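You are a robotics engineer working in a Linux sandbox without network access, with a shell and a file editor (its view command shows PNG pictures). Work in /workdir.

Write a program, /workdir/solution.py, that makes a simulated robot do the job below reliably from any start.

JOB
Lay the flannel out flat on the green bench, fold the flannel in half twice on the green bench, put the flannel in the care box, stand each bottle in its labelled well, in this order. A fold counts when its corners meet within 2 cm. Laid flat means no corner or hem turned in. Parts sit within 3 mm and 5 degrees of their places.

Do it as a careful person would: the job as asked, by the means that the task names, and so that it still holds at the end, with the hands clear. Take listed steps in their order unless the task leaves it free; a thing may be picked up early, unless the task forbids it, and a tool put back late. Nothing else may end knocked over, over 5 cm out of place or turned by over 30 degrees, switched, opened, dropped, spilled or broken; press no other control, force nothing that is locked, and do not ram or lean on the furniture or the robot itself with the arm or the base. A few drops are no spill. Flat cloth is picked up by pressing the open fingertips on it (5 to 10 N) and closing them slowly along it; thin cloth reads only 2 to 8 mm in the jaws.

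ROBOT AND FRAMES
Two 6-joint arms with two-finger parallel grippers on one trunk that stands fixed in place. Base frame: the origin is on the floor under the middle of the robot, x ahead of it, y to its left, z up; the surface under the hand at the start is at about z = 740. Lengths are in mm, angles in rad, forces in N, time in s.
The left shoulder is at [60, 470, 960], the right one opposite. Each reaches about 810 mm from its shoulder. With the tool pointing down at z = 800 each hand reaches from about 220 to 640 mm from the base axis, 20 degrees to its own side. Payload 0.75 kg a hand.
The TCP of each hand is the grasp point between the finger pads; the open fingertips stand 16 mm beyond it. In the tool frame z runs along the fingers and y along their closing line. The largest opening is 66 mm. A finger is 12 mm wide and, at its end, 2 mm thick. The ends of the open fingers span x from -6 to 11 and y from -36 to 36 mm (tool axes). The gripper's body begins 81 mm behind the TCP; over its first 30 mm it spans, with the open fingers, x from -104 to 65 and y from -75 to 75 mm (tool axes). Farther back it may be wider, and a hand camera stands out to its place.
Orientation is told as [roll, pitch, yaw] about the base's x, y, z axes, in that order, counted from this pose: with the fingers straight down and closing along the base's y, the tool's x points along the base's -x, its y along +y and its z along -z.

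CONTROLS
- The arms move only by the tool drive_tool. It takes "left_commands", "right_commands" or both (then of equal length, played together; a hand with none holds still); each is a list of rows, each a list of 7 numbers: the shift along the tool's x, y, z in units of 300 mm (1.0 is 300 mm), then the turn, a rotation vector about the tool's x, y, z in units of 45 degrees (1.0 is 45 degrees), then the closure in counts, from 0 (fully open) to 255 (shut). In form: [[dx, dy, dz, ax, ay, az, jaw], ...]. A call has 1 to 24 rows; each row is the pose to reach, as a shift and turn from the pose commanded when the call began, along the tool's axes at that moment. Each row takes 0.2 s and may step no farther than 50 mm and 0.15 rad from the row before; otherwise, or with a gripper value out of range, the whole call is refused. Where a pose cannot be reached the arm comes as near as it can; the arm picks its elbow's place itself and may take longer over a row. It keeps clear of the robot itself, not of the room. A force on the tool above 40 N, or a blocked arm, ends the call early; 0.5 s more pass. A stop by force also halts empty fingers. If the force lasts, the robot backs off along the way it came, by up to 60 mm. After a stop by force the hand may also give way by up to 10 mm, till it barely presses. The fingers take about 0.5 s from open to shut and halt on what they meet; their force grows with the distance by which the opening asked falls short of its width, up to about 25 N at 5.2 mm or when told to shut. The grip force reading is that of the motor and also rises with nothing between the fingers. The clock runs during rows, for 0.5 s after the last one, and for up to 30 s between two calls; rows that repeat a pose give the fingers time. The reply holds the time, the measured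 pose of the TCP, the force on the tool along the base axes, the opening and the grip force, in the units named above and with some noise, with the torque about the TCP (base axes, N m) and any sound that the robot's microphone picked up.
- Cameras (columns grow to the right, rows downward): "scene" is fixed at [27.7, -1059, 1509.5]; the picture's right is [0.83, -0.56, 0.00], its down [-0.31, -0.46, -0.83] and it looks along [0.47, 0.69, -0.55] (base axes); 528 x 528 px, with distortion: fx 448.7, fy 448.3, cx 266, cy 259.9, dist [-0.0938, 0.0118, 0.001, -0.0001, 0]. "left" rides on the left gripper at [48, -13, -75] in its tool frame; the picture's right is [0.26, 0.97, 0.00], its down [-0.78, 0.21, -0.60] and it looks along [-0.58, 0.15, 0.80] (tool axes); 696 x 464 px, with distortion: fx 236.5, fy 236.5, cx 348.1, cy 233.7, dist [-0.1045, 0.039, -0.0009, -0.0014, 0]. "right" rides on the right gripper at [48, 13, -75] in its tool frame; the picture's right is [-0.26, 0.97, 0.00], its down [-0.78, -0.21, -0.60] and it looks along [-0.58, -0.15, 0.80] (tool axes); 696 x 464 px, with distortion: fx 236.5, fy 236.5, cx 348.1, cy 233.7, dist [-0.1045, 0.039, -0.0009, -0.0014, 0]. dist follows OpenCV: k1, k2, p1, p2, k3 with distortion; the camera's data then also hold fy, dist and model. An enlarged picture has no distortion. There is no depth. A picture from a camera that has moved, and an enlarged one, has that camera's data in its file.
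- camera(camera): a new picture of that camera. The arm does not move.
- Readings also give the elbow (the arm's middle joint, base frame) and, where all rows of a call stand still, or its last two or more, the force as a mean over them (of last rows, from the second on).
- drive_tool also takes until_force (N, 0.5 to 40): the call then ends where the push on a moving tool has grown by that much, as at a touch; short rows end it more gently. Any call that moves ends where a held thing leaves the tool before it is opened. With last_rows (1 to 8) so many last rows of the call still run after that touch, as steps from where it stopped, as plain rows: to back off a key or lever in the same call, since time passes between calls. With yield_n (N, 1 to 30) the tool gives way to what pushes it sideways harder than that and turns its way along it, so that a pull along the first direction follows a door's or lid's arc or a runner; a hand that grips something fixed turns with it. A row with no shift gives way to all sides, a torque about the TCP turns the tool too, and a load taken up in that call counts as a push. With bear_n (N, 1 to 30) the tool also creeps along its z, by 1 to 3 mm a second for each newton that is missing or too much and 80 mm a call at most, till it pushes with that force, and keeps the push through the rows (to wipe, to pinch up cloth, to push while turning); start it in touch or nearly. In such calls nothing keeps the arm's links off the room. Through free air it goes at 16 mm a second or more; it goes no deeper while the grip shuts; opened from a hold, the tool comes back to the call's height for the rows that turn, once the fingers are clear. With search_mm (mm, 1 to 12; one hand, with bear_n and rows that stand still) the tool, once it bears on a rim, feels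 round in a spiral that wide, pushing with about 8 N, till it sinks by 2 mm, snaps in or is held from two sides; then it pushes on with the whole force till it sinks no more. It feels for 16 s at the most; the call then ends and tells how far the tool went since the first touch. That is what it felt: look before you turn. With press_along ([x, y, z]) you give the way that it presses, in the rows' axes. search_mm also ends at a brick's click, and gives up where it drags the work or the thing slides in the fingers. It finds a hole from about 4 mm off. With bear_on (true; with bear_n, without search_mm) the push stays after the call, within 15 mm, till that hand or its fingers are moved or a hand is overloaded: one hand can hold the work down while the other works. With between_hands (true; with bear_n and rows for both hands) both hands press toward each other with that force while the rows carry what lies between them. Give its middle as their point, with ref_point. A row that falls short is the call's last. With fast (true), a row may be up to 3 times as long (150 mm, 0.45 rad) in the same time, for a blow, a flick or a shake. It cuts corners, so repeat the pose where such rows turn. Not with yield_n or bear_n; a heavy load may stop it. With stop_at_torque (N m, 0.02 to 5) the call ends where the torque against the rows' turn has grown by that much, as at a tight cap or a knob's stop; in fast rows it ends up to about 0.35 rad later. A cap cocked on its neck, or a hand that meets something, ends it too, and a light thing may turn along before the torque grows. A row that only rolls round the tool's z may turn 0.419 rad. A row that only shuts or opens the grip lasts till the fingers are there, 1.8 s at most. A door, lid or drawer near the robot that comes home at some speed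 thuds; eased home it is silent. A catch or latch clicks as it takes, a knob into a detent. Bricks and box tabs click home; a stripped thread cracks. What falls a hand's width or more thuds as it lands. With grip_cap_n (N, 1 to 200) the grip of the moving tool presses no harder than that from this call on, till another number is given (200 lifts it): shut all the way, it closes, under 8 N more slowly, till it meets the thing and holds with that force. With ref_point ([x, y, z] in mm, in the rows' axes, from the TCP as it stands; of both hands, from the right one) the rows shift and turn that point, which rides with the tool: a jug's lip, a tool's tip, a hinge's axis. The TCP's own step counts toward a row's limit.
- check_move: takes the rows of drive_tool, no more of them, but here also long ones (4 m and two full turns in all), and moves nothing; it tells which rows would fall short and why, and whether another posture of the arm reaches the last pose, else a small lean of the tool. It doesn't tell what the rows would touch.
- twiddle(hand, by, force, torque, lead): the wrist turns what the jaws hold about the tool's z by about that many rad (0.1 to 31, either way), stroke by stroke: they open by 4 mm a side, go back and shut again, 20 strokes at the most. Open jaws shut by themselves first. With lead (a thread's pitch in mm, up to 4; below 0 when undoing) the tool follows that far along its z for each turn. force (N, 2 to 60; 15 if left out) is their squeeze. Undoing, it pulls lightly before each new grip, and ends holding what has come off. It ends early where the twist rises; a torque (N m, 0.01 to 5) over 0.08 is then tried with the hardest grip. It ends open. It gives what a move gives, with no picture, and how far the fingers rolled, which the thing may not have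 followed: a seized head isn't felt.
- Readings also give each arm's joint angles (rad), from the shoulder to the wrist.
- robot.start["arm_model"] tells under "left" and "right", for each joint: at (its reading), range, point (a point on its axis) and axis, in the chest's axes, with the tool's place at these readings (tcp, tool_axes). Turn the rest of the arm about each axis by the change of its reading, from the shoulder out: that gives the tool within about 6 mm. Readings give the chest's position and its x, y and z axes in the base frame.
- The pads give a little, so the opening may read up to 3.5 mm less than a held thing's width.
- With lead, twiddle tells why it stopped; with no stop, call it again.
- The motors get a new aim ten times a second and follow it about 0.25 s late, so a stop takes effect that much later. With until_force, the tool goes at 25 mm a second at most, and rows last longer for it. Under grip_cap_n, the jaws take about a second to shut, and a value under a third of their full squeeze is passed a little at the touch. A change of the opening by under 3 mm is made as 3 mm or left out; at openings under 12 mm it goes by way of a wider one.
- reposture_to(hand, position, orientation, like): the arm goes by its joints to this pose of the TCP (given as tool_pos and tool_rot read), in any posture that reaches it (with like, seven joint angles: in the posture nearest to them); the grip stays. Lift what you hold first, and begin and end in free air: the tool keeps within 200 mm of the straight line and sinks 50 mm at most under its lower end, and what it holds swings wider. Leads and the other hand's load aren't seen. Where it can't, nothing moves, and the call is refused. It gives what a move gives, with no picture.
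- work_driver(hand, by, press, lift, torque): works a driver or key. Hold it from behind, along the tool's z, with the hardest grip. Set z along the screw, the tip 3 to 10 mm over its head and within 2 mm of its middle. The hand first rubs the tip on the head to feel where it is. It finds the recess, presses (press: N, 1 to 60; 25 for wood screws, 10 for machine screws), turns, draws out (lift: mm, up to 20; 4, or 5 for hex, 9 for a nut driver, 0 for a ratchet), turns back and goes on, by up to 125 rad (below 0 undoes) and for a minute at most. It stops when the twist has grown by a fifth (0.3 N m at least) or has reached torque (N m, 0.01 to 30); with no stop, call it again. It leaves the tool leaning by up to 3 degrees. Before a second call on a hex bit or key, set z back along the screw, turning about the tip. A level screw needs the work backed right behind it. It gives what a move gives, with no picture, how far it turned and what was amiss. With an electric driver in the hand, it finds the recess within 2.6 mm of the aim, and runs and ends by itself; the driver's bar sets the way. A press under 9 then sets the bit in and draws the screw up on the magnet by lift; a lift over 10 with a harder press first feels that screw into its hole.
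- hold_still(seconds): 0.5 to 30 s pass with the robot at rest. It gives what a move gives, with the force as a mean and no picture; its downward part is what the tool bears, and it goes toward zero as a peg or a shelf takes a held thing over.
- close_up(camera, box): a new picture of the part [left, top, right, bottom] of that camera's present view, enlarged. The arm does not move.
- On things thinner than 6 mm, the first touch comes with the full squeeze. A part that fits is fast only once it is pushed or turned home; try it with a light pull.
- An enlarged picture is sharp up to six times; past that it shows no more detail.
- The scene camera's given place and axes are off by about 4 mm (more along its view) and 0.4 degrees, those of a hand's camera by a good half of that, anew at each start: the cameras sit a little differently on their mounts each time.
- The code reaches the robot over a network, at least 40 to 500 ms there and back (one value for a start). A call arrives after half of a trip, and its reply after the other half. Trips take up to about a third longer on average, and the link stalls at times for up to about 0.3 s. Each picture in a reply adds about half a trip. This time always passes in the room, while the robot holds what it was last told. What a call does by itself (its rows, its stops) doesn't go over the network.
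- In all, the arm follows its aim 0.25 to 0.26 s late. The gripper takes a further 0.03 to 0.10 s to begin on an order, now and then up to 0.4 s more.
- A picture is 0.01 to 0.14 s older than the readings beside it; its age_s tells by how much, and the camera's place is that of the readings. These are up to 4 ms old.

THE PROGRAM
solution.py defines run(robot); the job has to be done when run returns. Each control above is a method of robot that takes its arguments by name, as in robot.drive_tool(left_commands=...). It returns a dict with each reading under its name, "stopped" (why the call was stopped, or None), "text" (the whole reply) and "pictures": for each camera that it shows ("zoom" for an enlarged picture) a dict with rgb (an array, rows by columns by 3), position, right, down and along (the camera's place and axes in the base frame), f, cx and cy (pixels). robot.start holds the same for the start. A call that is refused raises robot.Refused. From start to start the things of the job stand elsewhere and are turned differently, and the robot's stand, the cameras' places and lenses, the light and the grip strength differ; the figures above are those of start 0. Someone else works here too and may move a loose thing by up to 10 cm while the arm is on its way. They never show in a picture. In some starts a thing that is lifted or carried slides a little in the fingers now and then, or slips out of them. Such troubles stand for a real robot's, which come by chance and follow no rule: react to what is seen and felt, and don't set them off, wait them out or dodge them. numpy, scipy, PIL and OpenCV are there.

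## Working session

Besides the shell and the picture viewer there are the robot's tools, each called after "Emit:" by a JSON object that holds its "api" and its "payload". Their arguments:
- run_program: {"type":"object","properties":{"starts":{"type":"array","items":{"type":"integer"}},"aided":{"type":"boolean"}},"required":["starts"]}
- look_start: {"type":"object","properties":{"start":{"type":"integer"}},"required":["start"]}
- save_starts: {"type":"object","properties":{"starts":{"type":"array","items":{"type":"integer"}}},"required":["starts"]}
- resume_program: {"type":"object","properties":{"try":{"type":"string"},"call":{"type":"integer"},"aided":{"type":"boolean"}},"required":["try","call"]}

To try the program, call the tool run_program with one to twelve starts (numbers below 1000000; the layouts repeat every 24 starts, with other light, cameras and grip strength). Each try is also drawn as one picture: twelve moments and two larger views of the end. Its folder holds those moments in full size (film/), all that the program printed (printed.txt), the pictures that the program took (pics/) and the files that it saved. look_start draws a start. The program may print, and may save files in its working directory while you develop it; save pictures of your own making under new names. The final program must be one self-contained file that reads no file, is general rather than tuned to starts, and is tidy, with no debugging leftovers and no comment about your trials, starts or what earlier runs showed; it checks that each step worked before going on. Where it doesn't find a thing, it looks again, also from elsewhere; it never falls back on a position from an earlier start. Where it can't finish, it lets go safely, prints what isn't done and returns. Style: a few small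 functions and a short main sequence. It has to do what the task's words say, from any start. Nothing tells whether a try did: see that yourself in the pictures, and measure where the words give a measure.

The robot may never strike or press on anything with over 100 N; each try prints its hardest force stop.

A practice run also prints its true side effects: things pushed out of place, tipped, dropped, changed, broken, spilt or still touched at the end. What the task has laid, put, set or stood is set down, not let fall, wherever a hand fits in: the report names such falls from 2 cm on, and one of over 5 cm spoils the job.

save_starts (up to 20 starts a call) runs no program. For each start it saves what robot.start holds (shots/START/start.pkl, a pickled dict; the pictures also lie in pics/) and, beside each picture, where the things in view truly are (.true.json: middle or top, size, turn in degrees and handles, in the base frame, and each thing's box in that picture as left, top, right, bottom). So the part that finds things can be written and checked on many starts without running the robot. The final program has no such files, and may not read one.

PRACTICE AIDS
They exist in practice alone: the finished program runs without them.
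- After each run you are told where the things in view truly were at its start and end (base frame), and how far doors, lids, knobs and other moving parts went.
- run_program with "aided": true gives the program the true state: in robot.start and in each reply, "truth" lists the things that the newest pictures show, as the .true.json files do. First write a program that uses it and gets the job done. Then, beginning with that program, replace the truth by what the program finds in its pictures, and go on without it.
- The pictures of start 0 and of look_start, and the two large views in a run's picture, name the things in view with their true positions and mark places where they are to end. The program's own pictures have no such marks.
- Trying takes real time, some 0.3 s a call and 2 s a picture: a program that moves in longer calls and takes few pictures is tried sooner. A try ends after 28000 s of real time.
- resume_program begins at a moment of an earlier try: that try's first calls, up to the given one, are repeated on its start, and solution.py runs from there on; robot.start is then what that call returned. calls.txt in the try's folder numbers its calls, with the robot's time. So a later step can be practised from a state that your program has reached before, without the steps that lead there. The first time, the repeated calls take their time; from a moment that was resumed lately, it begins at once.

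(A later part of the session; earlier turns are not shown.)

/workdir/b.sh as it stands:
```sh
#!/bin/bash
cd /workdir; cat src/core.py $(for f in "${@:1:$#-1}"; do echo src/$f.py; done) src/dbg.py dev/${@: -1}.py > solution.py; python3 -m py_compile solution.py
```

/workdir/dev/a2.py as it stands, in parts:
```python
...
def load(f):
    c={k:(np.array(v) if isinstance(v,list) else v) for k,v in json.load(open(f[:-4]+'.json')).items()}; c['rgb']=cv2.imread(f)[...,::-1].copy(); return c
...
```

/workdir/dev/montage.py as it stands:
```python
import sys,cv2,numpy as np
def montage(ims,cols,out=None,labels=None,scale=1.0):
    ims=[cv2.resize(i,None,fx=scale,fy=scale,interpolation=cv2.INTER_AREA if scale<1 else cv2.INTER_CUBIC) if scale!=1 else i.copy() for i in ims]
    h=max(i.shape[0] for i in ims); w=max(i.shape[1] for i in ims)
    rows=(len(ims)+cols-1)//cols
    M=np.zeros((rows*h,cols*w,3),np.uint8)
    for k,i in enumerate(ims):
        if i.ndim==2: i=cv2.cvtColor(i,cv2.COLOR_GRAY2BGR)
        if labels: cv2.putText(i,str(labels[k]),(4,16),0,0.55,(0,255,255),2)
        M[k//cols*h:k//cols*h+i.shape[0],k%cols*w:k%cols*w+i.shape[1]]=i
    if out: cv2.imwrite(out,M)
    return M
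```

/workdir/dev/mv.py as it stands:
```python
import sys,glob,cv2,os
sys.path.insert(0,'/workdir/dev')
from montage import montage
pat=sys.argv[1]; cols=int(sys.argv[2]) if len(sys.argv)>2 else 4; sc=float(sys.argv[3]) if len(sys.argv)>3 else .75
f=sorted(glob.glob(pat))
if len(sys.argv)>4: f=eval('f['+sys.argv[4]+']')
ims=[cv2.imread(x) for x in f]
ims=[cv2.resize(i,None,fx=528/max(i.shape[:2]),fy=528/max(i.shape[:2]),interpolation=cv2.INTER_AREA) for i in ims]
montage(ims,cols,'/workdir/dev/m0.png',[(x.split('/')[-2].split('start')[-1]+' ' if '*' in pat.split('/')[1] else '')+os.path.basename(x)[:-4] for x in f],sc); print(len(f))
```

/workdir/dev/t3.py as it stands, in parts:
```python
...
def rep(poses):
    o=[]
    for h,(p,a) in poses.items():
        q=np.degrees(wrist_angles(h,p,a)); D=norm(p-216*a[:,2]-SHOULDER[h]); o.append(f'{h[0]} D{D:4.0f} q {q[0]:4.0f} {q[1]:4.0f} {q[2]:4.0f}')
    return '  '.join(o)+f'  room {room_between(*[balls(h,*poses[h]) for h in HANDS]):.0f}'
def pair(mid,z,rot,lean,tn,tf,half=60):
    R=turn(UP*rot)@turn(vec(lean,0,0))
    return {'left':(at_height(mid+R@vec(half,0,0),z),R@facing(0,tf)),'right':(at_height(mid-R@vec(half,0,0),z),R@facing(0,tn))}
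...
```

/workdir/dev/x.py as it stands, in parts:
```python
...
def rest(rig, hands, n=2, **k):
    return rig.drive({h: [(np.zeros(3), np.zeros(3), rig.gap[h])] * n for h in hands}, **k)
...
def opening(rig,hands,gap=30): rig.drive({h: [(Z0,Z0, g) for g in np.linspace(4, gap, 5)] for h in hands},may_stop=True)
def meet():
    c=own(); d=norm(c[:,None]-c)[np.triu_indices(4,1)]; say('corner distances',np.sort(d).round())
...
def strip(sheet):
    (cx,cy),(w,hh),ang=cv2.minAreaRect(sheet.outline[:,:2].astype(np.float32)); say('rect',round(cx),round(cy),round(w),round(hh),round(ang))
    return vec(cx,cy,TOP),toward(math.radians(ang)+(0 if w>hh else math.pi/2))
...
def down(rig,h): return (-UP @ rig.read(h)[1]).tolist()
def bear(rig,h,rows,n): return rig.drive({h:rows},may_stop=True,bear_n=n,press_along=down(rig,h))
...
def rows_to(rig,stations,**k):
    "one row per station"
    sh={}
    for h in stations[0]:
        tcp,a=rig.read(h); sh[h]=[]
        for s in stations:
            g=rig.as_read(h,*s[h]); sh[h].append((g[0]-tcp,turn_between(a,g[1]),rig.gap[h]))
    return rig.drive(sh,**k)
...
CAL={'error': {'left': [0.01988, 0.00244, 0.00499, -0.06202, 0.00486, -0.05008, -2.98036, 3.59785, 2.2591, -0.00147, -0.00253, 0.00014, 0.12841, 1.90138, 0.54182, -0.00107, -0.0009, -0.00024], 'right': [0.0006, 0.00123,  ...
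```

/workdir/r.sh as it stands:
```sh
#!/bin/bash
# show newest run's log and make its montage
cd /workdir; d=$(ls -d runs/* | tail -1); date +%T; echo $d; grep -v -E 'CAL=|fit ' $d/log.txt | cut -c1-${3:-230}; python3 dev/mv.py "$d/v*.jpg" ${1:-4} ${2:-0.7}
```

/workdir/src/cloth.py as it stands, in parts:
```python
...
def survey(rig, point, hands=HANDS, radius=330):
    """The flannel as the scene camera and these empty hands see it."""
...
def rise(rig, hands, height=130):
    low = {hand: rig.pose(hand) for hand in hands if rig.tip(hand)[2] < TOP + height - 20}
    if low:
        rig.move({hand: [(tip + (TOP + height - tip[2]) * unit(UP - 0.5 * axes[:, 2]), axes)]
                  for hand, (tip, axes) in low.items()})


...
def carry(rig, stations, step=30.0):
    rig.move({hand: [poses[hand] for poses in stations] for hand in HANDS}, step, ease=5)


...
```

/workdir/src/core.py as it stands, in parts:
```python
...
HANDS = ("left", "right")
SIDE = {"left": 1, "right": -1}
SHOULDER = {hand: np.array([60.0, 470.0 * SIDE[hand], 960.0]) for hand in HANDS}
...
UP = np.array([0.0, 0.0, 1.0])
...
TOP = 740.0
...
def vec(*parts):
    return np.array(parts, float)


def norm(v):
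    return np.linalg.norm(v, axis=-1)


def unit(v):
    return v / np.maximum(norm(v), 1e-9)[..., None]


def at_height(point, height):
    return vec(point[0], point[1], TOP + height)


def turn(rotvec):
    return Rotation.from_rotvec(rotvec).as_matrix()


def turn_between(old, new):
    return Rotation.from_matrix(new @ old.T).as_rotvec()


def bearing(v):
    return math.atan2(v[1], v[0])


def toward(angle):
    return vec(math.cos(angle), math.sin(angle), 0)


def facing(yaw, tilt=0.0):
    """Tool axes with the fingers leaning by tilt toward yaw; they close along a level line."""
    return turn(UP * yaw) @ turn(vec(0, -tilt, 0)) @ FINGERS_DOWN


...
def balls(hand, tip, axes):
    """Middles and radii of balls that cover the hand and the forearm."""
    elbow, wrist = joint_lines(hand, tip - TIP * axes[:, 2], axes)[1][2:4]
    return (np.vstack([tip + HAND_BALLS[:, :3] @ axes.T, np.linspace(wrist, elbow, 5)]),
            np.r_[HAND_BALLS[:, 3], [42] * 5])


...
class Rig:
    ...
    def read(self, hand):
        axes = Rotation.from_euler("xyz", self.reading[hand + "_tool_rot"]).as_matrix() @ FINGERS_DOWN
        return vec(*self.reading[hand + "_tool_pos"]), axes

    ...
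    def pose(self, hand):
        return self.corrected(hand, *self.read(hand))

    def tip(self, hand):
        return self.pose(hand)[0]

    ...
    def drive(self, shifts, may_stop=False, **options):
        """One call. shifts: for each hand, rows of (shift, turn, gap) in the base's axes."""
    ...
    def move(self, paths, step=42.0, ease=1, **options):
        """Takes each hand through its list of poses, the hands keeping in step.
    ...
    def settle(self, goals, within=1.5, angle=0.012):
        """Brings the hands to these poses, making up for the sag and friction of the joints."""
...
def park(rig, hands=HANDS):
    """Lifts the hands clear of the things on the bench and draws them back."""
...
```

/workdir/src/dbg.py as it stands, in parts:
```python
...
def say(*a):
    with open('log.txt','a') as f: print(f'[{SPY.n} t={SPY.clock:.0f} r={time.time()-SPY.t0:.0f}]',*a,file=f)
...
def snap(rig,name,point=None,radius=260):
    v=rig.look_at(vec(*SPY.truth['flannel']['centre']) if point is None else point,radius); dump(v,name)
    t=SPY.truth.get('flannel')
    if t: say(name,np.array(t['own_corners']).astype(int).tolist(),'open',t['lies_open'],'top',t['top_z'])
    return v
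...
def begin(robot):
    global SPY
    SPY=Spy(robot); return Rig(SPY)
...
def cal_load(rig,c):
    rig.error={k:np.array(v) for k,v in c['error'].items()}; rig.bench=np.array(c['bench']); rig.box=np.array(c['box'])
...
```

```bash
cd /workdir; cat dev/fl.py; echo -----; cat dev/e11.py; echo -----; cat dev/e13.py; echo -----; cat dev/t3.py; echo ----; cat dev/cal.py; echo; cat dev/e9.py
```

```text
def corner_near(sheet, point):
    """corner and the directions of its two hems"""
    near = np.flatnonzero(norm(sheet.outline - point) < 45)
    k = near[sheet.angles(26)[near].argmin()]
    lines = []
    for sign in (1, -1):
        pts = sheet.outline[(k + sign * np.arange(6, 40)) % len(sheet.outline)]
        way = np.linalg.svd(pts - pts.mean(0))[2][0]
        lines.append((pts.mean(0), way * np.sign(way @ (pts[-1] - pts[0]))))
    (p, a), (q, b) = lines
    s = np.linalg.lstsq(np.c_[a, -b], q - p, rcond=None)[0]
    return p + s[0] * a, a, b
def rest(rig, hands, n=2, **k):
    return rig.drive({h: [(np.zeros(3), np.zeros(3), rig.gap[h])] * n for h in hands}, **k)
def take_q(rig, hand, point, along, yaw, gap, inset, side, tilt=0.0, press=6.0):
    axes = facing(yaw, tilt)
    while not reaches(hand, at_height(point, -25), axes) and tilt < 0.9: tilt += 0.02; axes = facing(yaw, tilt)
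    rig.gap[hand] = OPEN
    rig.move({hand: [(at_height(point + 20 * along, 0) + 120 * unit(UP - axes[:, 2]), axes)]})
    view = rig.look(hand); keep('aim', [view], rig.bench)
    c, a, b = corner_near(Sheet(rig, [view]), point)
    if a @ along < b @ along: a, b = b, a
    place = c + a * (side + gap / 2) + b * inset
    say('corner', c, a, b, 'truth', own()[norm(own() - c).argmin()])
    ok = pinch(rig, hand, place, axes, gap, press)
    dump(rig.look(hand), 'pinched')
    return ok, c, place, axes
def aim2(rig, points, yaws, tilt=0.0):
    axes={}
    for h in points:
        t=tilt
        while not reaches(h, at_height(points[h], -25), facing(yaws[h],t)) and t < 0.9: t += 0.02
        axes[h]=t
    t=max(axes.values()); axes={h:facing(yaws[h],t) for h in points}
    rig.gap.update({h:OPEN for h in points})
    rig.move({h: [(at_height(points[h], 0) + 120 * unit(UP - axes[h][:, 2]), axes[h])] for h in points})
    out={}
    for h in points:
        view = rig.look(h); out[h]=corner_near(Sheet(rig, [view]), points[h])
    return out, axes
def pinch2(rig, places, axes, gap, inward, share=0.8, press=6.0):
    hands=list(places)
    tips={h:at_height(places[h], 0) - 2 * toward(bearing(places[h] - SHOULDER[h])) for h in hands}
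    rig.gap.update({h:gap for h in hands})
    rig.move({h: [(tips[h] + 50 * UP, axes[h]), (tips[h] + 18 * UP, axes[h])] for h in hands})
    rig.settle({h: (tips[h] + 13 * UP, axes[h]) for h in hands})
    gaps = [gap] * 11 + [*np.linspace(gap, 0, 11)] + [0.0] * 2
    if rig.drive({h: [(inward[h]*share*(gap-g)/2, np.zeros(3), g) for g in gaps] for h in hands}, may_stop=True,
                 bear_n=press, press_along=(-UP @ rig.read(hands[0])[1]).tolist()):
        rest(rig,hands,3,may_stop=True)
    for h in hands: state(rig, h, f'pinch {gap} at {places[h][:2]}')
X=vec(1,0,0); Y=vec(0,1,0); Z0=np.zeros(3)
def opening(rig,hands,gap=30): rig.drive({h: [(Z0,Z0, g) for g in np.linspace(4, gap, 5)] for h in hands},may_stop=True)
def meet():
    c=own(); d=norm(c[:,None]-c)[np.triu_indices(4,1)]; say('corner distances',np.sort(d).round())
def pinchn(rig,poses,gap,press=6.0):
    hands=list(poses); rig.gap.update({h:gap for h in hands})
    rig.move({h: [(at_height(p,60),a),(at_height(p,22),a)] for h,(p,a) in poses.items()})
    rig.settle({h: (at_height(p,16)-3*toward(bearing(p-SHOULDER[h])),a) for h,(p,a) in poses.items()})
    gaps = [gap] * 11 + [*np.linspace(gap, 0, 11)] + [0.0] * 2
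    if rig.drive({h: [(Z0,Z0,g) for g in gaps] for h in hands}, may_stop=True, bear_n=press, press_along=(-UP @ rig.read(hands[0])[1]).tolist()): rest(rig,hands,3,may_stop=True)
    for h in hands: state(rig,h,f'pinch {gap} at {poses[h][0][:2]}')
def strip(sheet):
    (cx,cy),(w,hh),ang=cv2.minAreaRect(sheet.outline[:,:2].astype(np.float32)); say('rect',round(cx),round(cy),round(w),round(hh),round(ang))
    return vec(cx,cy,TOP),toward(math.radians(ang)+(0 if w>hh else math.pi/2))
def rolled(way,lean):
    "closing along way; the fingers trail against it by lean"
    a=facing(bearing(way)+math.pi/2); return turn(np.cross(UP,way)*lean)@a
def down(rig,h): return (-UP @ rig.read(h)[1]).tolist()
def bear(rig,h,rows,n): return rig.drive({h:rows},may_stop=True,bear_n=n,press_along=down(rig,h))
def fit_tilt(h,p,yaw,t=0.0):
    while not reaches(h,at_height(p,-25),facing(yaw,t)) and t<.9: t+=.02
    return facing(yaw,t)
def spread(rig,hands,gap,n=3,outward=None):
    gaps=[0.0]*6+[*np.linspace(3,gap,10)]+[gap]
    rig.drive({h:[(Z0 if outward is None else outward[h]*g/2,Z0,g) for g in gaps] for h in hands},may_stop=True,bear_n=n,press_along=down(rig,hands[0]))
def rows_to(rig,stations,**k):
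    "one row per station"
    sh={}
    for h in stations[0]:
        tcp,a=rig.read(h); sh[h]=[]
        for s in stations:
            g=rig.as_read(h,*s[h]); sh[h].append((g[0]-tcp,turn_between(a,g[1]),rig.gap[h]))
    return rig.drive(sh,**k)
def dab(rig,h,p,ax,n=4):
    rig.gap[h]=0; rig.move({h:[(at_height(p,32),ax)]}); rig.settle({h:(at_height(p,22)-2*toward(bearing(p-SHOULDER[h])),ax)})
    bear(rig,h,[(Z0,Z0,0)]*12,n); t=rig.tip(h); rig.move({h:[(at_height(t,45),ax)]}); return t
-----
P=dict(gap=44,inset=14,taut=3)
def run(robot):
    rig=begin(robot); cal_load(rig,CAL)
    snap(rig,'s0'); c=own(); c[1]=(622,170,741); c+=vec(-3,0,0)
    out=unit(vec(1,1,0)); ax=fit_tilt('left',c[1],-math.pi/4)
    rig.move({'left':[(at_height(c[1],100),ax)]})
    for d in (26,16,8):
        t=dab(rig,'left',c[1]-d*out,ax); say('dab',d,t); snap(rig,'dab',c[1],100)
    mids={'left':(c[0]+c[1])/2,'right':(c[3]+c[2])/2}
    across=unit((mids['left']-mids['right'])*[1,1,0]); ahead=np.cross(across,UP)
    places={h:mids[h]-SIDE[h]*across*P['inset'] for h in HANDS}
    axes={h:facing(bearing(-SIDE[h]*across),0.35) for h in HANDS}
    rig.move({h:[(at_height(places[h],130)+SIDE[h]*50*Y,axes[h])] for h in HANDS})
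    pinchn(rig,{h:(places[h],axes[h]) for h in HANDS},P['gap'])
    half=(norm(places['left']-places['right'])+P['taut'])/2; mid=(rig.tip('left')+rig.tip('right'))/2
    def at(x,z,lean=0,y=mid[1]): return {h:(at_height(vec(x,y,0)+SIDE[h]*half*across,z),turn(-Y*lean)@axes[h]) for h in HANDS}
    L=137; lean=.3; y0=65
    carry(rig,[at(mid[0],40),at(mid[0],L+20),at(540,L+25,lean,y0)],22); rig.settle(at(540,L+14,lean,y0),2,.1)
    rows_to(rig,[at(470,L+4,lean,y0),at(385,L-45,lean,y0),at(370,L-60,lean,y0),at(370,L-60,lean,y0)],fast=True)
    carry(rig,[at(315,14,lean/2,y0)],18)
    opening(rig,HANDS); rise(rig,HANDS); park(rig); snap(rig,'fold1',None,200); meet()
    sheet=survey(rig,vec(390,y0,740))
    p,long=strip(sheet); long*=np.sign(long[1]); ahead=np.cross(long,UP); yaw=bearing(ahead)
    near=sheet.outline[np.abs((sheet.outline-p)@long)<25]; lo,hi=((near-p)@ahead).min(),((near-p)@ahead).max(); say('lo hi',lo,hi)
    poses={'right':(p+(lo+12)*ahead,facing(yaw,.75)),'left':(p+(hi-16)*ahead,facing(yaw,0))}
    say('room',room_between(balls('left',*poses['left']),balls('right',*poses['right'])))
    rig.move({h:[(at_height(poses[h][0],130)+SIDE[h]*(30*X+60*Y),poses[h][1])] for h in HANDS})
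    pinchn(rig,poses,50); snap(rig,'held',None,160)
    mid=(rig.tip('left')+rig.tip('right'))/2; half=(rig.tip('left')-rig.tip('right'))*[.5,.5,0]; half+=1.5*unit(half)
    def at(p,z,rot,lean=0): 
        R=turn(UP*rot); return {h:(at_height(p+SIDE[h]*R@half,z),turn(-Y*lean)@R@poses[h][1]) for h in HANDS}
    L=137; rot=math.pi/2-yaw; y1=-20
    carry(rig,[at(mid,40,0),at(mid,L+30,0)],22); snap(rig,'up',at_height(mid,90),160)
    carry(rig,[at(vec(420,30,0),L+30,rot/2,.1),at(vec(530,y1,0),L+25,rot,.5)],22); rig.settle(at(vec(530,y1,0),L+14,rot,.5),2,.1); snap(rig,'up2',vec(530,y1,830),160)
    rows_to(rig,[at(vec(x,y1,0),z,rot,.5) for x,z in ((460,L+4),(380,L-45),(365,L-60),(365,L-60))],fast=True)
    carry(rig,[at(vec(315,y1,0),18,rot,.2)],18); snap(rig,'down',None,160)
    opening(rig,HANDS); rise(rig,HANDS); park(rig); snap(rig,'fold2',None,130); meet()
-----
def run(robot):
    rig=begin(robot); cal_load(rig,CAL); h='right'
    sheet=survey(rig,vec(380,-15,740)); park(rig,['left']); snap(rig,'s0',None,130); meet()
    mid=sheet.middle; near=sheet.outline[np.abs(sheet.outline[:,1]-mid[1])<20]; p=vec(near[:,0].min()+12,mid[1],TOP); ax=facing(0)
    rig.move({h:[(at_height(p,130),ax)]}); pinchn(rig,{h:(p,ax)},50,8); snap(rig,'held',None,130); meet()
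    rig.move({h:[(at_height(p,70),ax)]},22,ease=5); snap(rig,'up',None,130); meet()
    box=at_height(rig.box,0); ax2=facing(math.pi/2)
    rig.move({h:[(at_height(p,170),ax),(at_height(box+150*Y,170),ax2)]},22,ease=5); snap(rig,'up2',at_height(box+150*Y,100),150); meet()
    rig.move({h:[(at_height(box+80*Y,130),ax2),(at_height(box+0*Y,90),ax2)]},18,ease=5); snap(rig,'over',at_height(box+50*Y,50),150); meet()
    rig.move({h:[(at_height(box-75*Y,45),ax2)]},18,ease=5); rig.settle({h:(at_height(box-75*Y,22),ax2)}); snap(rig,'in',box,150); meet()
    spread(rig,[h],56); rise(rig,[h]); park(rig); snap(rig,'done',box,150); meet()
-----
exec(open('/workdir/dev/off.py').read()); exec(use('cloth'))
def wrist_angles(hand, tip, axes):
    lines = joint_lines(hand, tip - TIP * axes[:, 2], axes)[0]
    across, forearm = lines[1], lines[3]
    return Rotation.from_matrix(np.array([np.cross(across, forearm), across, forearm]) @ axes).as_euler("ZYZ")
for s in (0,1,5):
    st=pickle.load(open(f'shots/{s}/start.pkl','rb'))
    for h in HANDS:
        axes = Rotation.from_euler("xyz", st[h + "_tool_rot"]).as_matrix() @ FINGERS_DOWN
        print(np.round(st[h+'_joint angles'][4:],2).tolist() if h+'_joint angles' in st else [k for k in st], np.round(wrist_angles(h,vec(*st[h+'_tool_pos'])+TIP*axes[:,2],axes),2).tolist())
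def rep(poses):
    o=[]
    for h,(p,a) in poses.items():
        q=np.degrees(wrist_angles(h,p,a)); D=norm(p-216*a[:,2]-SHOULDER[h]); o.append(f'{h[0]} D{D:4.0f} q {q[0]:4.0f} {q[1]:4.0f} {q[2]:4.0f}')
    return '  '.join(o)+f'  room {room_between(*[balls(h,*poses[h]) for h in HANDS]):.0f}'
def pair(mid,z,rot,lean,tn,tf,half=60):
    R=turn(UP*rot)@turn(vec(lean,0,0))
    return {'left':(at_height(mid+R@vec(half,0,0),z),R@facing(0,tf)),'right':(at_height(mid-R@vec(half,0,0),z),R@facing(0,tn))}
if __name__=='__main__':
  for tn,tf in ((.75,0),(.6,0),(.5,0),(.5,-.1),(.6,.1)):
    print(tn,tf,rep(pair(vec(388,65,0),0,0,0,tn,tf)))
  for name,rot,a,b in (('-x',90,(540,-20),(330,-20)),('-x',90,(540,20),(330,20)),('+x',90,(290,-20),(500,-20)),('45',45,(500,-60),(350,90)),('45b',45,(340,110),(480,-40)),('60',60,(320,80),(490,-20))):
    for z,p in ((175,a),(95,(vec(*a)*.3+vec(*b)*.7)),(15,b)): print(name,z,p,rep(pair(vec(*p,0),z,math.radians(rot),0,.62,0)))
----
import sys,re
print([l[l.index('CAL='):] for l in open(sys.argv[1]+'/log.txt') if 'CAL=' in l][0])

def run(robot):
    rig=setup(robot); X=vec(1,0,0)
    end=vec(max(rig.bench[0]+5,575),max(rig.bench[1]+45,10),TOP)
    for k in range(5):
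      try:
        sheet=survey(rig,end+vec(-130,200*(k==0),0)); snap(rig,'seen'); say('area %.2f'%(sheet.area/CLOTH**2))
        pair=choose_pair(sheet) if k else None
        if pair is None: park(rig,['right']); fetch(rig,sheet,end+vec(-170,-130,0)); continue
        say('pair %.1f %.0f'%pair[:2],[(t[0][:2].astype(int).tolist(),round(t[2],2)) for t in pair[2].values()])
        for h in HANDS: take(rig,h,*pair[2][h][:2],pair[3][h][1])
        lay(rig,end)
      except Trouble as t:
        say('TROUBLE',t); let_go(rig,HANDS)
    sheet=survey(rig,end-130*X); park(rig); snap(rig,'seen'); say('area %.2f'%(sheet.area/CLOTH**2))
```

```bash
cd /workdir; (cat dev/fl.py dev/e13.py; python3 dev/cal.py runs/012_start2) > dev/x.py; ./b.sh cloth x; tail -5 runs/019_start2/calls.txt
```

```text
294 487.5 s close_up
295 490.1 s drive_tool
296 491.6 s drive_tool
297 495.5 s drive_tool
298 495.9 s close_up
```

Emit:
{"api": "resume_program", "payload": {"try": "019_start2", "call": 298, "aided": true}}

```text
start 2: the program ran to its end; ended at 553 s after 30 calls; force stops 0; side effects: none; picture: runs/021_start2/film.png
truly, at the start (base frame, mm): flannel middle [394.0, 102.0, 763.0], its own corners [[455.0, 103.0, 741.0], [478.0, 40.0, 763.0], [357.0, 38.0, 741.0], [364.0, 232.0, 741.0]], 24% lying open; green bench top [498.0, -130.0, 740.0], turned -90.0 degrees; care box top [368.0, -394.0, 744.0], turned -90.0 degrees; polish bottle middle [616.0, -368.0, 791.0], turned 53.0 degrees; oil bottle middle [696.0, -484.0, 785.0], turned -8.0 degrees; care box middle [368.0, -420.0, 756.0], turned -90.0 degrees
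truly, at the end (base frame, mm): flannel middle [363.0, -406.0, 757.0], its own corners [[285.0, -344.0, 745.0], [338.0, -357.0, 749.0], [285.0, -362.0, 745.0], [289.0, -339.0, 746.0]], 23% lying open; green bench top [498.0, -130.0, 740.0], turned -90.0 degrees; care box top [368.0, -394.0, 744.0], turned -90.0 degrees; polish bottle middle [616.0, -368.0, 791.0], turned 53.0 degrees; oil bottle middle [696.0, -484.0, 785.0], turned -8.0 degrees; blue plug middle [416.0, 540.0, 747.0], turned -90.0 degrees; care box middle [368.0, -420.0, 756.0], turned -90.0 degrees; blue lead middle [299.0, 600.0, 743.0]; blue plug middle [416.0, 660.0, 747.0], turned -90.0 degrees; white plug middle [410.0, 709.0, 746.0], turned -90.0 degrees
```

```bash
cd /workdir; ./r.sh 4 0.7
```

```text
12:26:23
runs/021_start2
[7 t=504 r=8] s0 [[454, 57, 741], [400, 39, 741], [453, 51, 747], [456, 52, 742]] open 0.28 top 758.0
[7 t=504 r=8] corner distances [ 5.  6.  9. 55. 57. 57.]
[15 t=522 r=36] pinch 50 at [302.4 -12.3] right tip [307.2  -2.  745.8] tilt 3 gap 4.5 F [-2.2, -4.2, 11.4]
[16 t=522 r=37] held [[446, 59, 741], [394, 37, 741], [436, 52, 745], [448, 53, 742]] open 0.25 top 770.0
[16 t=522 r=37] corner distances [ 6. 12. 13. 45. 56. 56.]
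[18 t=525 r=44] up [[416, 58, 741], [372, 23, 741], [408, 49, 744], [420, 52, 742]] open 0.22 top 802.0
[18 t=525 r=44] corner distances [ 7. 12. 13. 45. 56. 56.]
[20 t=531 r=62] up2 [[305, -229, 794], [341, -231, 808], [302, -216, 815], [307, -219, 795]] open 0.12 top 924.0
[20 t=531 r=62] corner distances [10. 21. 25. 38. 39. 42.]
[22 t=535 r=76] over [[283, -294, 772], [349, -314, 747], [293, -312, 764], [288, -288, 776]] open 0.18 top 851.0
[22 t=535 r=76] corner distances [ 9. 22. 27. 59. 72. 73.]
[26 t=540 r=92] in [[285, -346, 745], [339, -358, 750], [287, -366, 745], [289, -343, 746]] open 0.21 top 786.0
[26 t=540 r=92] corner distances [ 5. 20. 23. 52. 53. 56.]
[30 t=552 r=120] done [[285, -344, 745], [338, -357, 749], [285, -362, 745], [289, -339, 746]] open 0.23 top 782.0
[30 t=552 r=120] corner distances [ 6. 18. 23. 52. 53. 55.]
7
```

View /workdir/dev/m0.png

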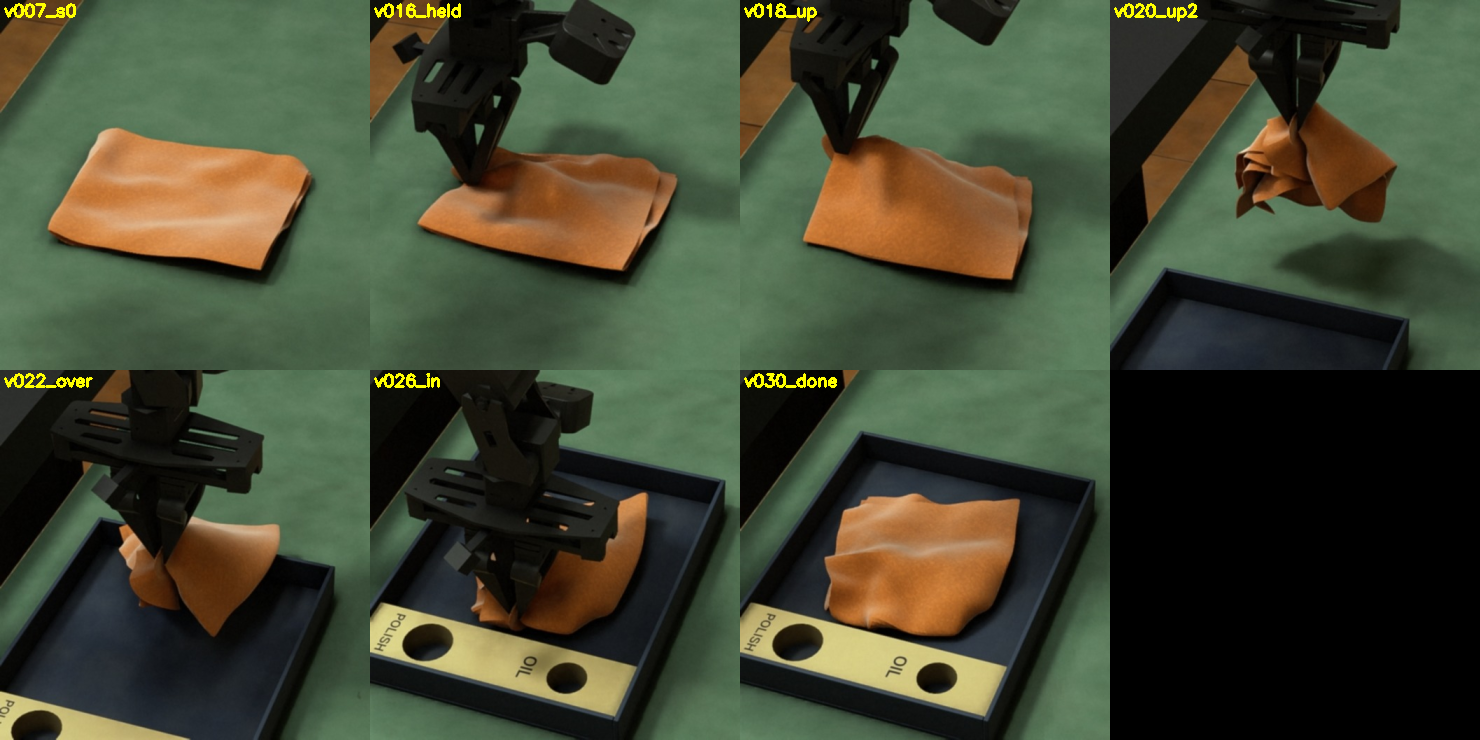

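```bash
cd /workdir; cut -c1-200 runs/019_start2/log.txt; awk '{print $1,$2,$4}' runs/019_start2/calls.txt | sed -n '224,298p' | tr '\n' ';'; echo; cat dev/off.py; cat dev/tab.py; python3 - <<'E'
import json,glob
for s in range(24):
    t={}
    for f in glob.glob(f'shots/{s}/pics/*.true.json')+glob.glob(f'shots/{s}/*.true.json'):
        d=json.load(open(f))
        for x in (d if isinstance(d,list) else d.get('things',[])):
            t.setdefault(x['name'],{}).update(x)
    g=lambda n:[int(v) for v in (t[n].get('centre') or t[n].get('middle') or t[n].get('top'))[:2]] if n in t else None
    print(s,'bench',g('green bench'),'cloth',g('flannel'),'polish',g('polish bottle'),'oil',g('oil bottle'))
E
```

```text
[2 t=365 r=2] s0 [[331, 179, 741], [615, 164, 760], [612, -137, 744], [326, -134, 743]] open 0.96 top 760.0
[11 t=381 r=24] dab 26 [605.1 148.9 745.4]
[12 t=381 r=25] dab [[331, 179, 741], [619, 164, 755], [612, -137, 744], [326, -134, 743]] open 0.96 top 756.0
[20 t=392 r=41] dab 16 [611.2 159.  745.2]
[21 t=392 r=43] dab [[331, 179, 741], [622, 164, 746], [612, -137, 744], [326, -134, 743]] open 0.96 top 755.0
[29 t=403 r=58] dab 8 [610.4 166.1 743.5]
[30 t=403 r=59] dab [[331, 179, 741], [622, 164, 746], [612, -137, 744], [326, -134, 743]] open 0.96 top 755.0
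[38 t=424 r=100] pinch 44 at [473.2 160.5] left tip [472.4 162.2 745.2] tilt 20 gap 2.7 F [-1.0, 1.2, 8.6]
[38 t=424 r=100] pinch 44 at [ 466.3 -121.5] right tip [ 473.7 -115.2  746.6] tilt 21 gap 2.7 F [-5.0, -2.9, 10.3]
[46 t=441 r=138] fold1 [[456, 217, 741], [454, 210, 749], [448, -101, 741], [448, -99, 741]] open 0.51 top 756.0
[46 t=441 r=138] corner distances [  2.  11. 309. 311. 316. 318.]
[50 t=444 r=144] rect 382 60 320 153 88
[50 t=444 r=144] lo hi -73.72459595353361 76.54502363354794
[50 t=444 r=144] room 44.89895868172961
[58 t=468 r=197] pinch 50 at [320.5  62. ] right tip [324.2  67.1 750.1] tilt 44 gap 4.8 F [-1.3, -2.4, 9.8]
[58 t=468 r=197] pinch 50 at [442.7  57.9] left tip [427.3  61.2 742.3] tilt 2 gap 3.9 F [6.9, -5.5, 12.1]
[59 t=468 r=199] held [[464, 197, 741], [468, 178, 749], [445, -81, 741], [446, -78, 741]] open 0.43 top 766.0
[61 t=472 r=212] up [[466, 66, 741], [462, 69, 758], [456, 34, 744], [456, 45, 741]] open 0.13 top 895.0
[68 t=482 r=252] up2 [[536, 63, 744], [520, 64, 764], [553, 59, 755], [539, 54, 745]] open 0.07 top 904.0
[69 t=484 r=258] TEXT right hand out of reach, approached as far as the arm can: row 2 (row 2: joint 6 at its end (1 is at the shoulder); short by 13.0 mm and 0.017 rad) | left joints allow a turn abo
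[71 t=487 r=271] down [[453, 57, 741], [400, 39, 741], [453, 51, 746], [455, 52, 742]] open 0.24 top 788.0
[75 t=496 r=289] fold2 [[454, 57, 741], [400, 39, 741], [453, 51, 747], [456, 52, 742]] open 0.28 top 758.0
[75 t=496 r=289] corner distances [ 5.  6.  9. 55. 57. 57.]
224 365.7 camera;225 366.2 close_up;226 369.7 drive_tool;227 371.4 drive_tool;228 372.5 drive_tool;229 373.5 drive_tool;230 374.5 drive_tool;231 375.6 drive_tool;232 376.6 drive_tool;233 379.8 drive_tool;234 380.9 drive_tool;235 381.2 close_up;236 382.4 drive_tool;237 383.4 drive_tool;238 384.4 drive_tool;239 385.4 drive_tool;240 386.5 drive_tool;241 387.5 drive_tool;242 390.8 drive_tool;243 391.8 drive_tool;244 392.1 close_up;245 393.4 drive_tool;246 394.4 drive_tool;247 395.4 drive_tool;248 396.7 drive_tool;249 397.7 drive_tool;250 398.7 drive_tool;251 401.9 drive_tool;252 403.0 drive_tool;253 403.3 close_up;254 406.1 drive_tool;255 407.9 drive_tool;256 408.9 drive_tool;257 409.9 drive_tool;258 411.2 drive_tool;259 412.2 drive_tool;260 413.3 drive_tool;261 423.9 drive_tool;262 427.9 drive_tool;263 429.0 drive_tool;264 430.6 drive_tool;265 433.4 drive_tool;266 435.7 drive_tool;267 437.1 drive_tool;268 441.1 drive_tool;269 441.4 close_up;270 444.2 drive_tool;271 444.5 camera;272 445.1 camera;273 445.6 close_up;274 448.5 drive_tool;275 450.1 drive_tool;276 451.2 drive_tool;277 452.5 drive_tool;278 453.6 drive_tool;279 454.6 drive_tool;280 455.6 drive_tool;281 467.8 drive_tool;282 468.2 close_up;283 471.6 drive_tool;284 471.9 close_up;285 476.9 drive_tool;286 478.1 drive_tool;287 479.2 drive_tool;288 480.2 drive_tool;289 481.3 drive_tool;290 482.3 drive_tool;291 482.6 close_up;292 484.2 drive_tool;293 487.2 drive_tool;294 487.5 close_up;295 490.1 drive_tool;296 491.6 drive_tool;297 495.5 drive_tool;298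 495.9 close_up;
import sys,glob,json,pickle,os
sys.path.insert(0,'/workdir/dev')
from montage import montage
def use(*names):
    src=''.join(open(f'/workdir/src/{n}.py').read() for n in names); return compile(src,'src','exec')
exec(use('core'))
np.set_printoptions(precision=1, suppress=True, linewidth=220)
def pic(f):
    c=json.load(open(f[:-4]+'.json')); c['rgb']=cv2.imread(f)[...,::-1].copy(); return c
def view(f,camera='scene'):
    v=View(pic(f),np.ones(3)); v.camera=camera; return v
def bgr(v): return np.ascontiguousarray(np.clip(v.rgb if hasattr(v,'rgb') else v,0,255).astype(np.uint8)[...,::-1])
def unkeep(f):
    def big(t):
        if isinstance(t,dict) and 'rgb' in t:
            v=View.__new__(View); v.__dict__.update(t); v.rgb=v.rgb.astype(np.float32); return v
        if isinstance(t,list): return [big(u) for u in t]
        return t
    a,b=pickle.load(open(f,'rb')); return big(a),b
def dots(im,uv,col=(0,0,255),r=2):
    for u in np.reshape(uv,(-1,2)): cv2.circle(im,tuple(np.round(u).astype(int).tolist()),r,col,-1)
    return im
M0='/workdir/dev/m0.png'
import json,glob,pickle,numpy as np
for s in range(24):
    T={}
    for f in glob.glob(f'shots/{s}/pics/*.true.json'):
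        d=json.load(open(f))
        d=d if isinstance(d,list) else d.get('things',d)
        for t in d:
            T.setdefault(t['name'],{}).update(t)
    st=pickle.load(open(f'shots/{s}/start.pkl','rb'))
    g=lambda n,k='centre': np.round(T[n][k][:2]).astype(int).tolist() if n in T and k in T[n] else None
    print(s,'box',g('care box','top'),'fl',g('flannel'),'oil',g('oil bottle'),'pol',g('polish bottle'),'cam',np.round(st['pictures']['scene']['position']).astype(int).tolist(),'L',np.round(st['left_tool_pos']).astype(int).tolist(),'R',np.round(st['right_tool_pos']).astype(int).tolist())
print(T)
0 bench [498, -180] cloth [448, 121] polish [713, -410] oil [665, -357]
1 bench [498, -80] cloth [422, 139] polish [543, -327] oil [656, -238]
2 bench [498, -130] cloth [394, 102] polish [616, -368] oil [696, -484]
3 bench [498, -180] cloth [356, 153] polish [718, -466] oil [625, -499]
4 bench [498, -80] cloth [460, 199] polish [630, -526] oil [573, -292]
5 bench [548, -30] cloth [389, 224] polish [599, -290] oil [685, -476]
6 bench [548, -130] cloth [501, 163] polish [671, -431] oil [664, -347]
7 bench [548, 20] cloth [424, 238] polish [605, -277] oil [603, -184]
8 bench [498, -80] cloth [387, 231] polish [633, -211] oil [541, -353]
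9 bench [598, 20] cloth [495, 362] polish [709, -231] oil [734, -336]
10 bench [598, -80] cloth [456, 218] polish [757, -342] oil [651, -315]
11 bench [548, -30] cloth [526, 308] polish [657, -338] oil [662, -428]
12 bench [498, -80] cloth [478, 189] polish [622, -233] oil [704, -268]
13 bench [498, -80] cloth [464, 234] polish [613, -206] oil [668, -443]
14 bench [548, 20] cloth [449, 288] polish [581, -433] oil [648, -292]
15 bench [498, 20] cloth [359, 308] polish [571, -374] oil [582, -58]
16 bench [498, 20] cloth [432, 366] polish [532, -155] oil [616, -323]
17 bench [498, -80] cloth [385, 196] polish [663, -259] oil [545, -346]
18 bench [598, 20] cloth [461, 294] polish [680, -195] oil [502, -76]
19 bench [548, -30] cloth [453, 261] polish [687, -327] oil [577, -341]
20 bench [498, -80] cloth [374, 155] polish [747, -301] oil [559, -325]
21 bench [548, -30] cloth [438, 212] polish [650, -289] oil [662, -366]
22 bench [498, 20] cloth [372, 298] polish [594, -344] oil [500, -66]
23 bench [498, -80] cloth [481, 212] polish [528, -308] oil [637, -235]
```

```bash
cd /workdir; cat > dev/t4.py <<'E'
import io,contextlib
with contextlib.redirect_stdout(io.StringIO()): exec(open('/workdir/dev/t3.py').read().split("if __name__")[0])
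def leaned(hand, tip, axes, R=560):
    about = np.cross(unit((tip - SHOULDER[hand]) * [1, 1, 0]), UP)
    for lean in np.arange(0, 1.3, 0.02):
        a=turn(about * lean) @ axes
        if norm(tip-215.7*a[:,2]-SHOULDER[hand])<=R: break
    return tip, a
def show(tag,poses):
    P={h:leaned(h,*p) for h,p in poses.items()}
    low={h:(balls(h,*P[h])[0][1:,2]-balls(h,*P[h])[1][1:]).min()-TOP for h in P}
    print(tag,rep(P),'lean',[round(float(norm(turn_between(poses[h][1],P[h][1]))),2) for h in P],'low',[int(v) for v in low.values()])
if __name__=='__main__':
  for tn,tf in ((.7,0),(.6,0),(.5,0)):
    for y in (55,70): show(f'pinch {tn} {y}',pair(vec(388,y,0),0,0,0,tn,tf,62))
  for ys in ((190,-25),(150,-65)):
    for f,z in ((0,175),(.7,95),(1,15)): 
        y=ys[0]+f*(ys[1]-ys[0]); show(f'-y {y:.0f} {z}',pair(vec(388,y,0),z,0,0,.6,0,62))
  for ys in ((-80,135),(-40,175)):
    for f,z in ((0,175),(.7,95),(1,15)): 
        y=ys[0]+f*(ys[1]-ys[0]); show(f'+y {y:.0f} {z}',pair(vec(388,y,0),z,0,0,.6,0,62))
  for rot in (0,30,60,90):
    t=rot/90
    R=turn(UP*math.radians(rot)); mid=vec(388,60,0)*(1-t)+vec(540,10,0)*t
    show(f'rot {rot}',{'left':(at_height(mid+R@vec(62,0,0),190),R@facing(0,-.35*t)),'right':(at_height(mid-R@vec(62,0,0),190),R@facing(0,.65-.3*t))})
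  for x,z in ((460,150),(380,95),(320,15)):
    R=turn(UP*math.pi/2); mid=vec(x,10,0); L=turn(vec(0,-.3,0))
    show(f'x {x}',{'left':(at_height(mid+R@vec(62,0,0),z),L@R@facing(0,-.35)),'right':(at_height(mid-R@vec(62,0,0),z),L@R@facing(0,.35))})
E
python3 dev/t4.py
```

```text
pinch 0.7 55 l D 557 q   -0   63  -47  r D 543 q  -48   57  103  room 38 lean [0.06, 0.0] low [24, 9]
pinch 0.7 70 l D 559 q    0   67  -46  r D 557 q  -46   60  101  room 40 lean [0.0, 0.0] low [25, 9]
pinch 0.6 55 l D 557 q   -0   63  -47  r D 546 q  -41   57   97  room 26 lean [0.06, 0.0] low [24, 13]
pinch 0.6 70 l D 559 q    0   67  -46  r D 557 q  -40   58   96  room 29 lean [0.0, 0.02] low [25, 13]
pinch 0.5 55 l D 557 q   -0   63  -47  r D 550 q  -33   57   90  room 10 lean [0.06, 0.0] low [24, 17]
pinch 0.5 70 l D 559 q    0   67  -46  r D 557 q  -34   57   91  room 17 lean [0.0, 0.04] low [25, 16]
-y 190 175 l D 510 q    0   76  -36  r D 560 q  -77   43  144  room 87 lean [0.0, 0.86] low [200, 150]
-y 40 95 l D 558 q   -0   68  -48  r D 532 q  -38   62   91  room 18 lean [0.14, 0.0] low [119, 108]
-y -25 15 l D 558 q    0   47  -52  r D 468 q  -48   46  106  room 9 lean [0.34, 0.0] low [36, 28]
-y 150 175 l D 533 q    0   80  -39  r D 559 q  -54   51  114  room 69 lean [0.0, 0.54] low [200, 173]
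-y -0 95 l D 558 q    0   59  -50  r D 494 q  -40   56   95  room 10 lean [0.28, 0.0] low [117, 108]
-y -65 15 l D 559 q   -0   37  -54  r D 431 q  -53   42  111  room 9 lean [0.5, 0.0] low [32, 28]
+y -80 175 l D 556 q   -0   42  -55  r D 437 q  -39   57   90  room 5 lean [0.66, 0.0] low [186, 188]
+y 70 95 l D 557 q   -0   74  -46  r D 558 q  -37   66   89  room 28 lean [0.04, 0.02] low [119, 108]
+y 135 15 l D 514 q    0   59  -41  r D 558 q  -59   46  123  room 59 lean [0.0, 0.42] low [40, 17]
+y -40 175 l D 558 q    0   53  -53  r D 473 q  -38   61   89  room 9 lean [0.5, 0.0] low [192, 188]
+y 110 95 l D 538 q   -0   72  -43  r D 559 q  -44   57  101  room 44 lean [0.0, 0.24] low [120, 103]
+y 175 15 l D 489 q    0   55  -37  r D 559 q  -94   42  166  room 87 lean [0.0, 0.84] low [40, -7]
rot 0 l D 558 q   -0   76  -46  r D 558 q  -38   73   85  room 26 lean [0.18, 0.04] low [213, 200]
rot 30 l D 559 q   -7   71  -67  r D 507 q  -22   49   43  room 30 lean [0.3, 0.0] low [212, 205]
rot 60 l D 556 q  -17   65  -88  r D 530 q    8   54  -17  room 34 lean [0.32, 0.0] low [209, 208]
rot 90 l D 559 q  -21   61 -115  r D 558 q   22   56  -65  room 56 lean [0.22, 0.28] low [206, 204]
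x 460 l D 486 q   -5   42 -128  r D 499 q    4   43  -50  room 15 lean [0.0, 0.0] low [168, 168]
x 380 l D 421 q    0   27 -138  r D 437 q   -2   28  -39  room 15 lean [0.0, 0.0] low [113, 113]
x 320 l D 381 q   17   11 -161  r D 398 q  -17   13  -18  room 15 lean [0.0, 0.0] low [33, 33]
```

```bash
cd /workdir; cat >> dev/fl.py <<'E'
def leaned(hand, tip, axes, R=560):
    about = np.cross(unit((tip - SHOULDER[hand]) * [1, 1, 0]), UP)
    for lean in np.arange(0, 1.3, 0.02):
        a=turn(about * lean) @ axes
        if norm(tip-215.7*a[:,2]-SHOULDER[hand])<=R: break
    return tip, a
def resid(rig,goals,tag): say(tag,[(h[0],(rig.tip(h)-g[0]).round(1).tolist(),round(float(np.degrees(norm(turn_between(g[1],rig.pose(h)[1])))),1),rig.reading[h+'_ft_force'],rig.reading[h+'_finger_gap']) for h,g in goals.items()])
def pinchs(rig,poses,gap,press=6.0):
    hands=list(poses); rig.gap.update({h:gap for h in hands})
    rig.move({h: [(at_height(p,60),a),(at_height(p,22),a)] for h,(p,a) in poses.items()})
    g={h: (at_height(p,16)-2*toward(bearing(p-SHOULDER[h])),a) for h,(p,a) in poses.items()}
    rig.settle(g); resid(rig,poses,'above')
    for h in hands: bear(rig,h,[(Z0,Z0,gap)]*10,press); resid(rig,poses,'touch '+h)
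    gaps = [gap] * 3 + [*np.linspace(gap, 0, 11)] + [0.0] * 2
    if rig.drive({h: [(Z0,Z0,g) for g in gaps] for h in hands}, may_stop=True, bear_n=press, press_along=unit(np.sum([down(rig,h) for h in hands],0)).tolist()): rest(rig,hands,3,may_stop=True)
    resid(rig,poses,'shut')
E
cat > dev/e14.py <<'E'
def run(robot):
    rig=begin(robot); cal_load(rig,CAL)
    sheet=survey(rig,vec(390,65,740)); snap(rig,'s0',None,200)
    p,long=strip(sheet); long*=np.sign(long[1]); ahead=np.cross(long,UP); yaw=bearing(ahead)
    near=sheet.outline[np.abs((sheet.outline-p)@long)<25]; lo,hi=((near-p)@ahead).min(),((near-p)@ahead).max(); say('lo hi',lo,hi)
    poses={'right':(p+(lo+12)*ahead,facing(yaw,.7)),'left':(p+(hi-16)*ahead,facing(yaw,0))}
    rig.move({h:[(at_height(poses[h][0],130)+SIDE[h]*(30*X+60*Y),poses[h][1])] for h in HANDS})
    pinchs(rig,poses,44); snap(rig,'held',None,160)
    mid=(rig.tip('left')+rig.tip('right'))/2; width=norm(poses['left'][0]-poses['right'][0])/2+1.5
    def at(p,z,t,lean=0):
        R=turn(UP*(yaw+t*(math.pi/2-yaw))); tilt={'left':-.4*t,'right':.7-.3*t}
        return {h:leaned(h,at_height(p+SIDE[h]*R@X*width,z),turn(-Y*lean)@R@facing(0,tilt[h])) for h in HANDS}
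    L=142; y1=0; end=vec(550,y1,0)
    carry(rig,[at(mid,40,0),at(mid,L+50,0)],22); snap(rig,'up',at_height(mid,90),160)
    carry(rig,[at(mid+(end-mid)*t,L+50,t,.3*t) for t in (.33,.66,1)],22); rig.settle(at(end,L+22,1,.3),2,.1); snap(rig,'up2',vec(540,y1,830),160)
    rows_to(rig,[at(vec(x,y1,0),z,1,l) for x,z,l in ((480,L+8,.3),(395,L-45,.25),(380,L-60,.2),(380,L-60,.2))],fast=True); snap(rig,'half',None,160)
    carry(rig,[at(vec(325,y1,0),18,1,0)],18); snap(rig,'down',None,160)
    opening(rig,HANDS); rise(rig,HANDS); park(rig); snap(rig,'fold2',None,130); meet()
E
cat > x.sh <<'E'
#!/bin/bash
cd /workdir; (cat dev/fl.py dev/$1.py; python3 dev/cal.py runs/${2:-012_start2}) > dev/x.py; ./b.sh cloth x
E
chmod +x x.sh; ./x.sh e14
```

```text
(no output)
```

Emit:
{"api": "resume_program", "payload": {"try": "019_start2", "call": 269, "aided": true}}

```text
start 2: the program ran to its end; ended at 499 s after 35 calls; force stops 0; side effects: none; picture: runs/022_start2/film.png
truly, at the start (base frame, mm): flannel middle [394.0, 102.0, 763.0], its own corners [[455.0, 103.0, 741.0], [478.0, 40.0, 763.0], [357.0, 38.0, 741.0], [364.0, 232.0, 741.0]], 24% lying open; green bench top [498.0, -130.0, 740.0], turned -90.0 degrees; care box top [368.0, -394.0, 744.0], turned -90.0 degrees; polish bottle middle [616.0, -368.0, 791.0], turned 53.0 degrees; oil bottle middle [696.0, -484.0, 785.0], turned -8.0 degrees; care box middle [368.0, -420.0, 756.0], turned -90.0 degrees
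truly, at the end (base frame, mm): flannel middle [410.0, -26.0, 746.0], its own corners [[526.0, -62.0, 741.0], [460.0, 67.0, 741.0], [466.0, 75.0, 741.0], [528.0, -56.0, 741.0]], 34% lying open; green bench top [498.0, -130.0, 740.0], turned -90.0 degrees; care box top [368.0, -394.0, 744.0], turned -90.0 degrees; polish bottle middle [616.0, -368.0, 791.0], turned 53.0 degrees; oil bottle middle [696.0, -484.0, 785.0], turned -8.0 degrees; blue plug middle [416.0, 540.0, 747.0], turned -90.0 degrees; care box middle [368.0, -420.0, 756.0], turned -90.0 degrees; blue lead middle [299.0, 600.0, 743.0]; blue plug middle [416.0, 660.0, 747.0], turned -90.0 degrees; white plug middle [410.0, 709.0, 746.0], turned -90.0 degrees
```

```bash
cd /workdir; ./r.sh 4 0.7
```

```text
12:35:49
runs/022_start2
[6 t=445 r=7] s0 [[456, 217, 741], [454, 210, 749], [448, -101, 741], [448, -99, 741]] open 0.51 top 756.0
[6 t=445 r=7] rect 382 60 320 153 88
[6 t=445 r=7] lo hi -73.10135031793136 76.54500367980349
[13 t=457 r=19] above [('r', [-1.4, -2.6, 17.5], 0.2, [1.0, 5.1, -6.0], 44.1), ('l', [-1.8, 0.7, 15.9], 0.4, [-9.1, 9.4, 2.9], 44.1)]
[14 t=460 r=22] touch right [('r', [1.3, 5.5, 10.3], 1.9, [-3.9, -13.2, 8.6], 44.1), ('l', [-1.5, 0.5, 16.0], 0.3, [-6.0, 7.1, 2.2], 44.1)]
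[15 t=462 r=28] touch left [('r', [1.6, 5.9, 10.3], 1.9, [-2.7, -11.3, 7.9], 44.1), ('l', [0.6, -1.7, 2.5], 0.6, [-9.1, 10.0, 11.2], 44.1)]
[16 t=468 r=42] STOP stopped in row 13 (left hand): the held thing left the tool; the commanded pose is now the measured one
[17 t=469 r=48] shut [('r', [6.1, 9.4, 10.3], 3.1, [-0.3, -3.8, 0.6], 3.0), ('l', [3.2, -3.0, 2.8], 1.2, [7.5, -9.1, 0.7], 2.4)]
[18 t=469 r=50] held [[467, 207, 741], [474, 188, 750], [444, -85, 741], [439, -92, 741]] open 0.46 top 759.0
[20 t=473 r=63] up [[392, 99, 741], [463, 85, 778], [468, 33, 782], [389, 27, 741]] open 0.11 top 934.0
[27 t=484 r=95] up2 [[558, -26, 744], [552, 61, 765], [586, 73, 769], [562, -29, 741]] open 0.11 top 918.0
[29 t=486 r=102] half [[551, -42, 741], [466, 74, 742], [470, 83, 741], [554, -36, 742]] open 0.25 top 838.0
[31 t=489 r=112] down [[527, -60, 741], [460, 68, 741], [465, 76, 741], [530, -55, 741]] open 0.3 top 787.0
[35 t=499 r=129] fold2 [[526, -62, 741], [460, 67, 741], [466, 75, 741], [528, -56, 741]] open 0.34 top 781.0
[35 t=499 r=129] corner distances [  6.  10. 141. 145. 145. 150.]
7
```

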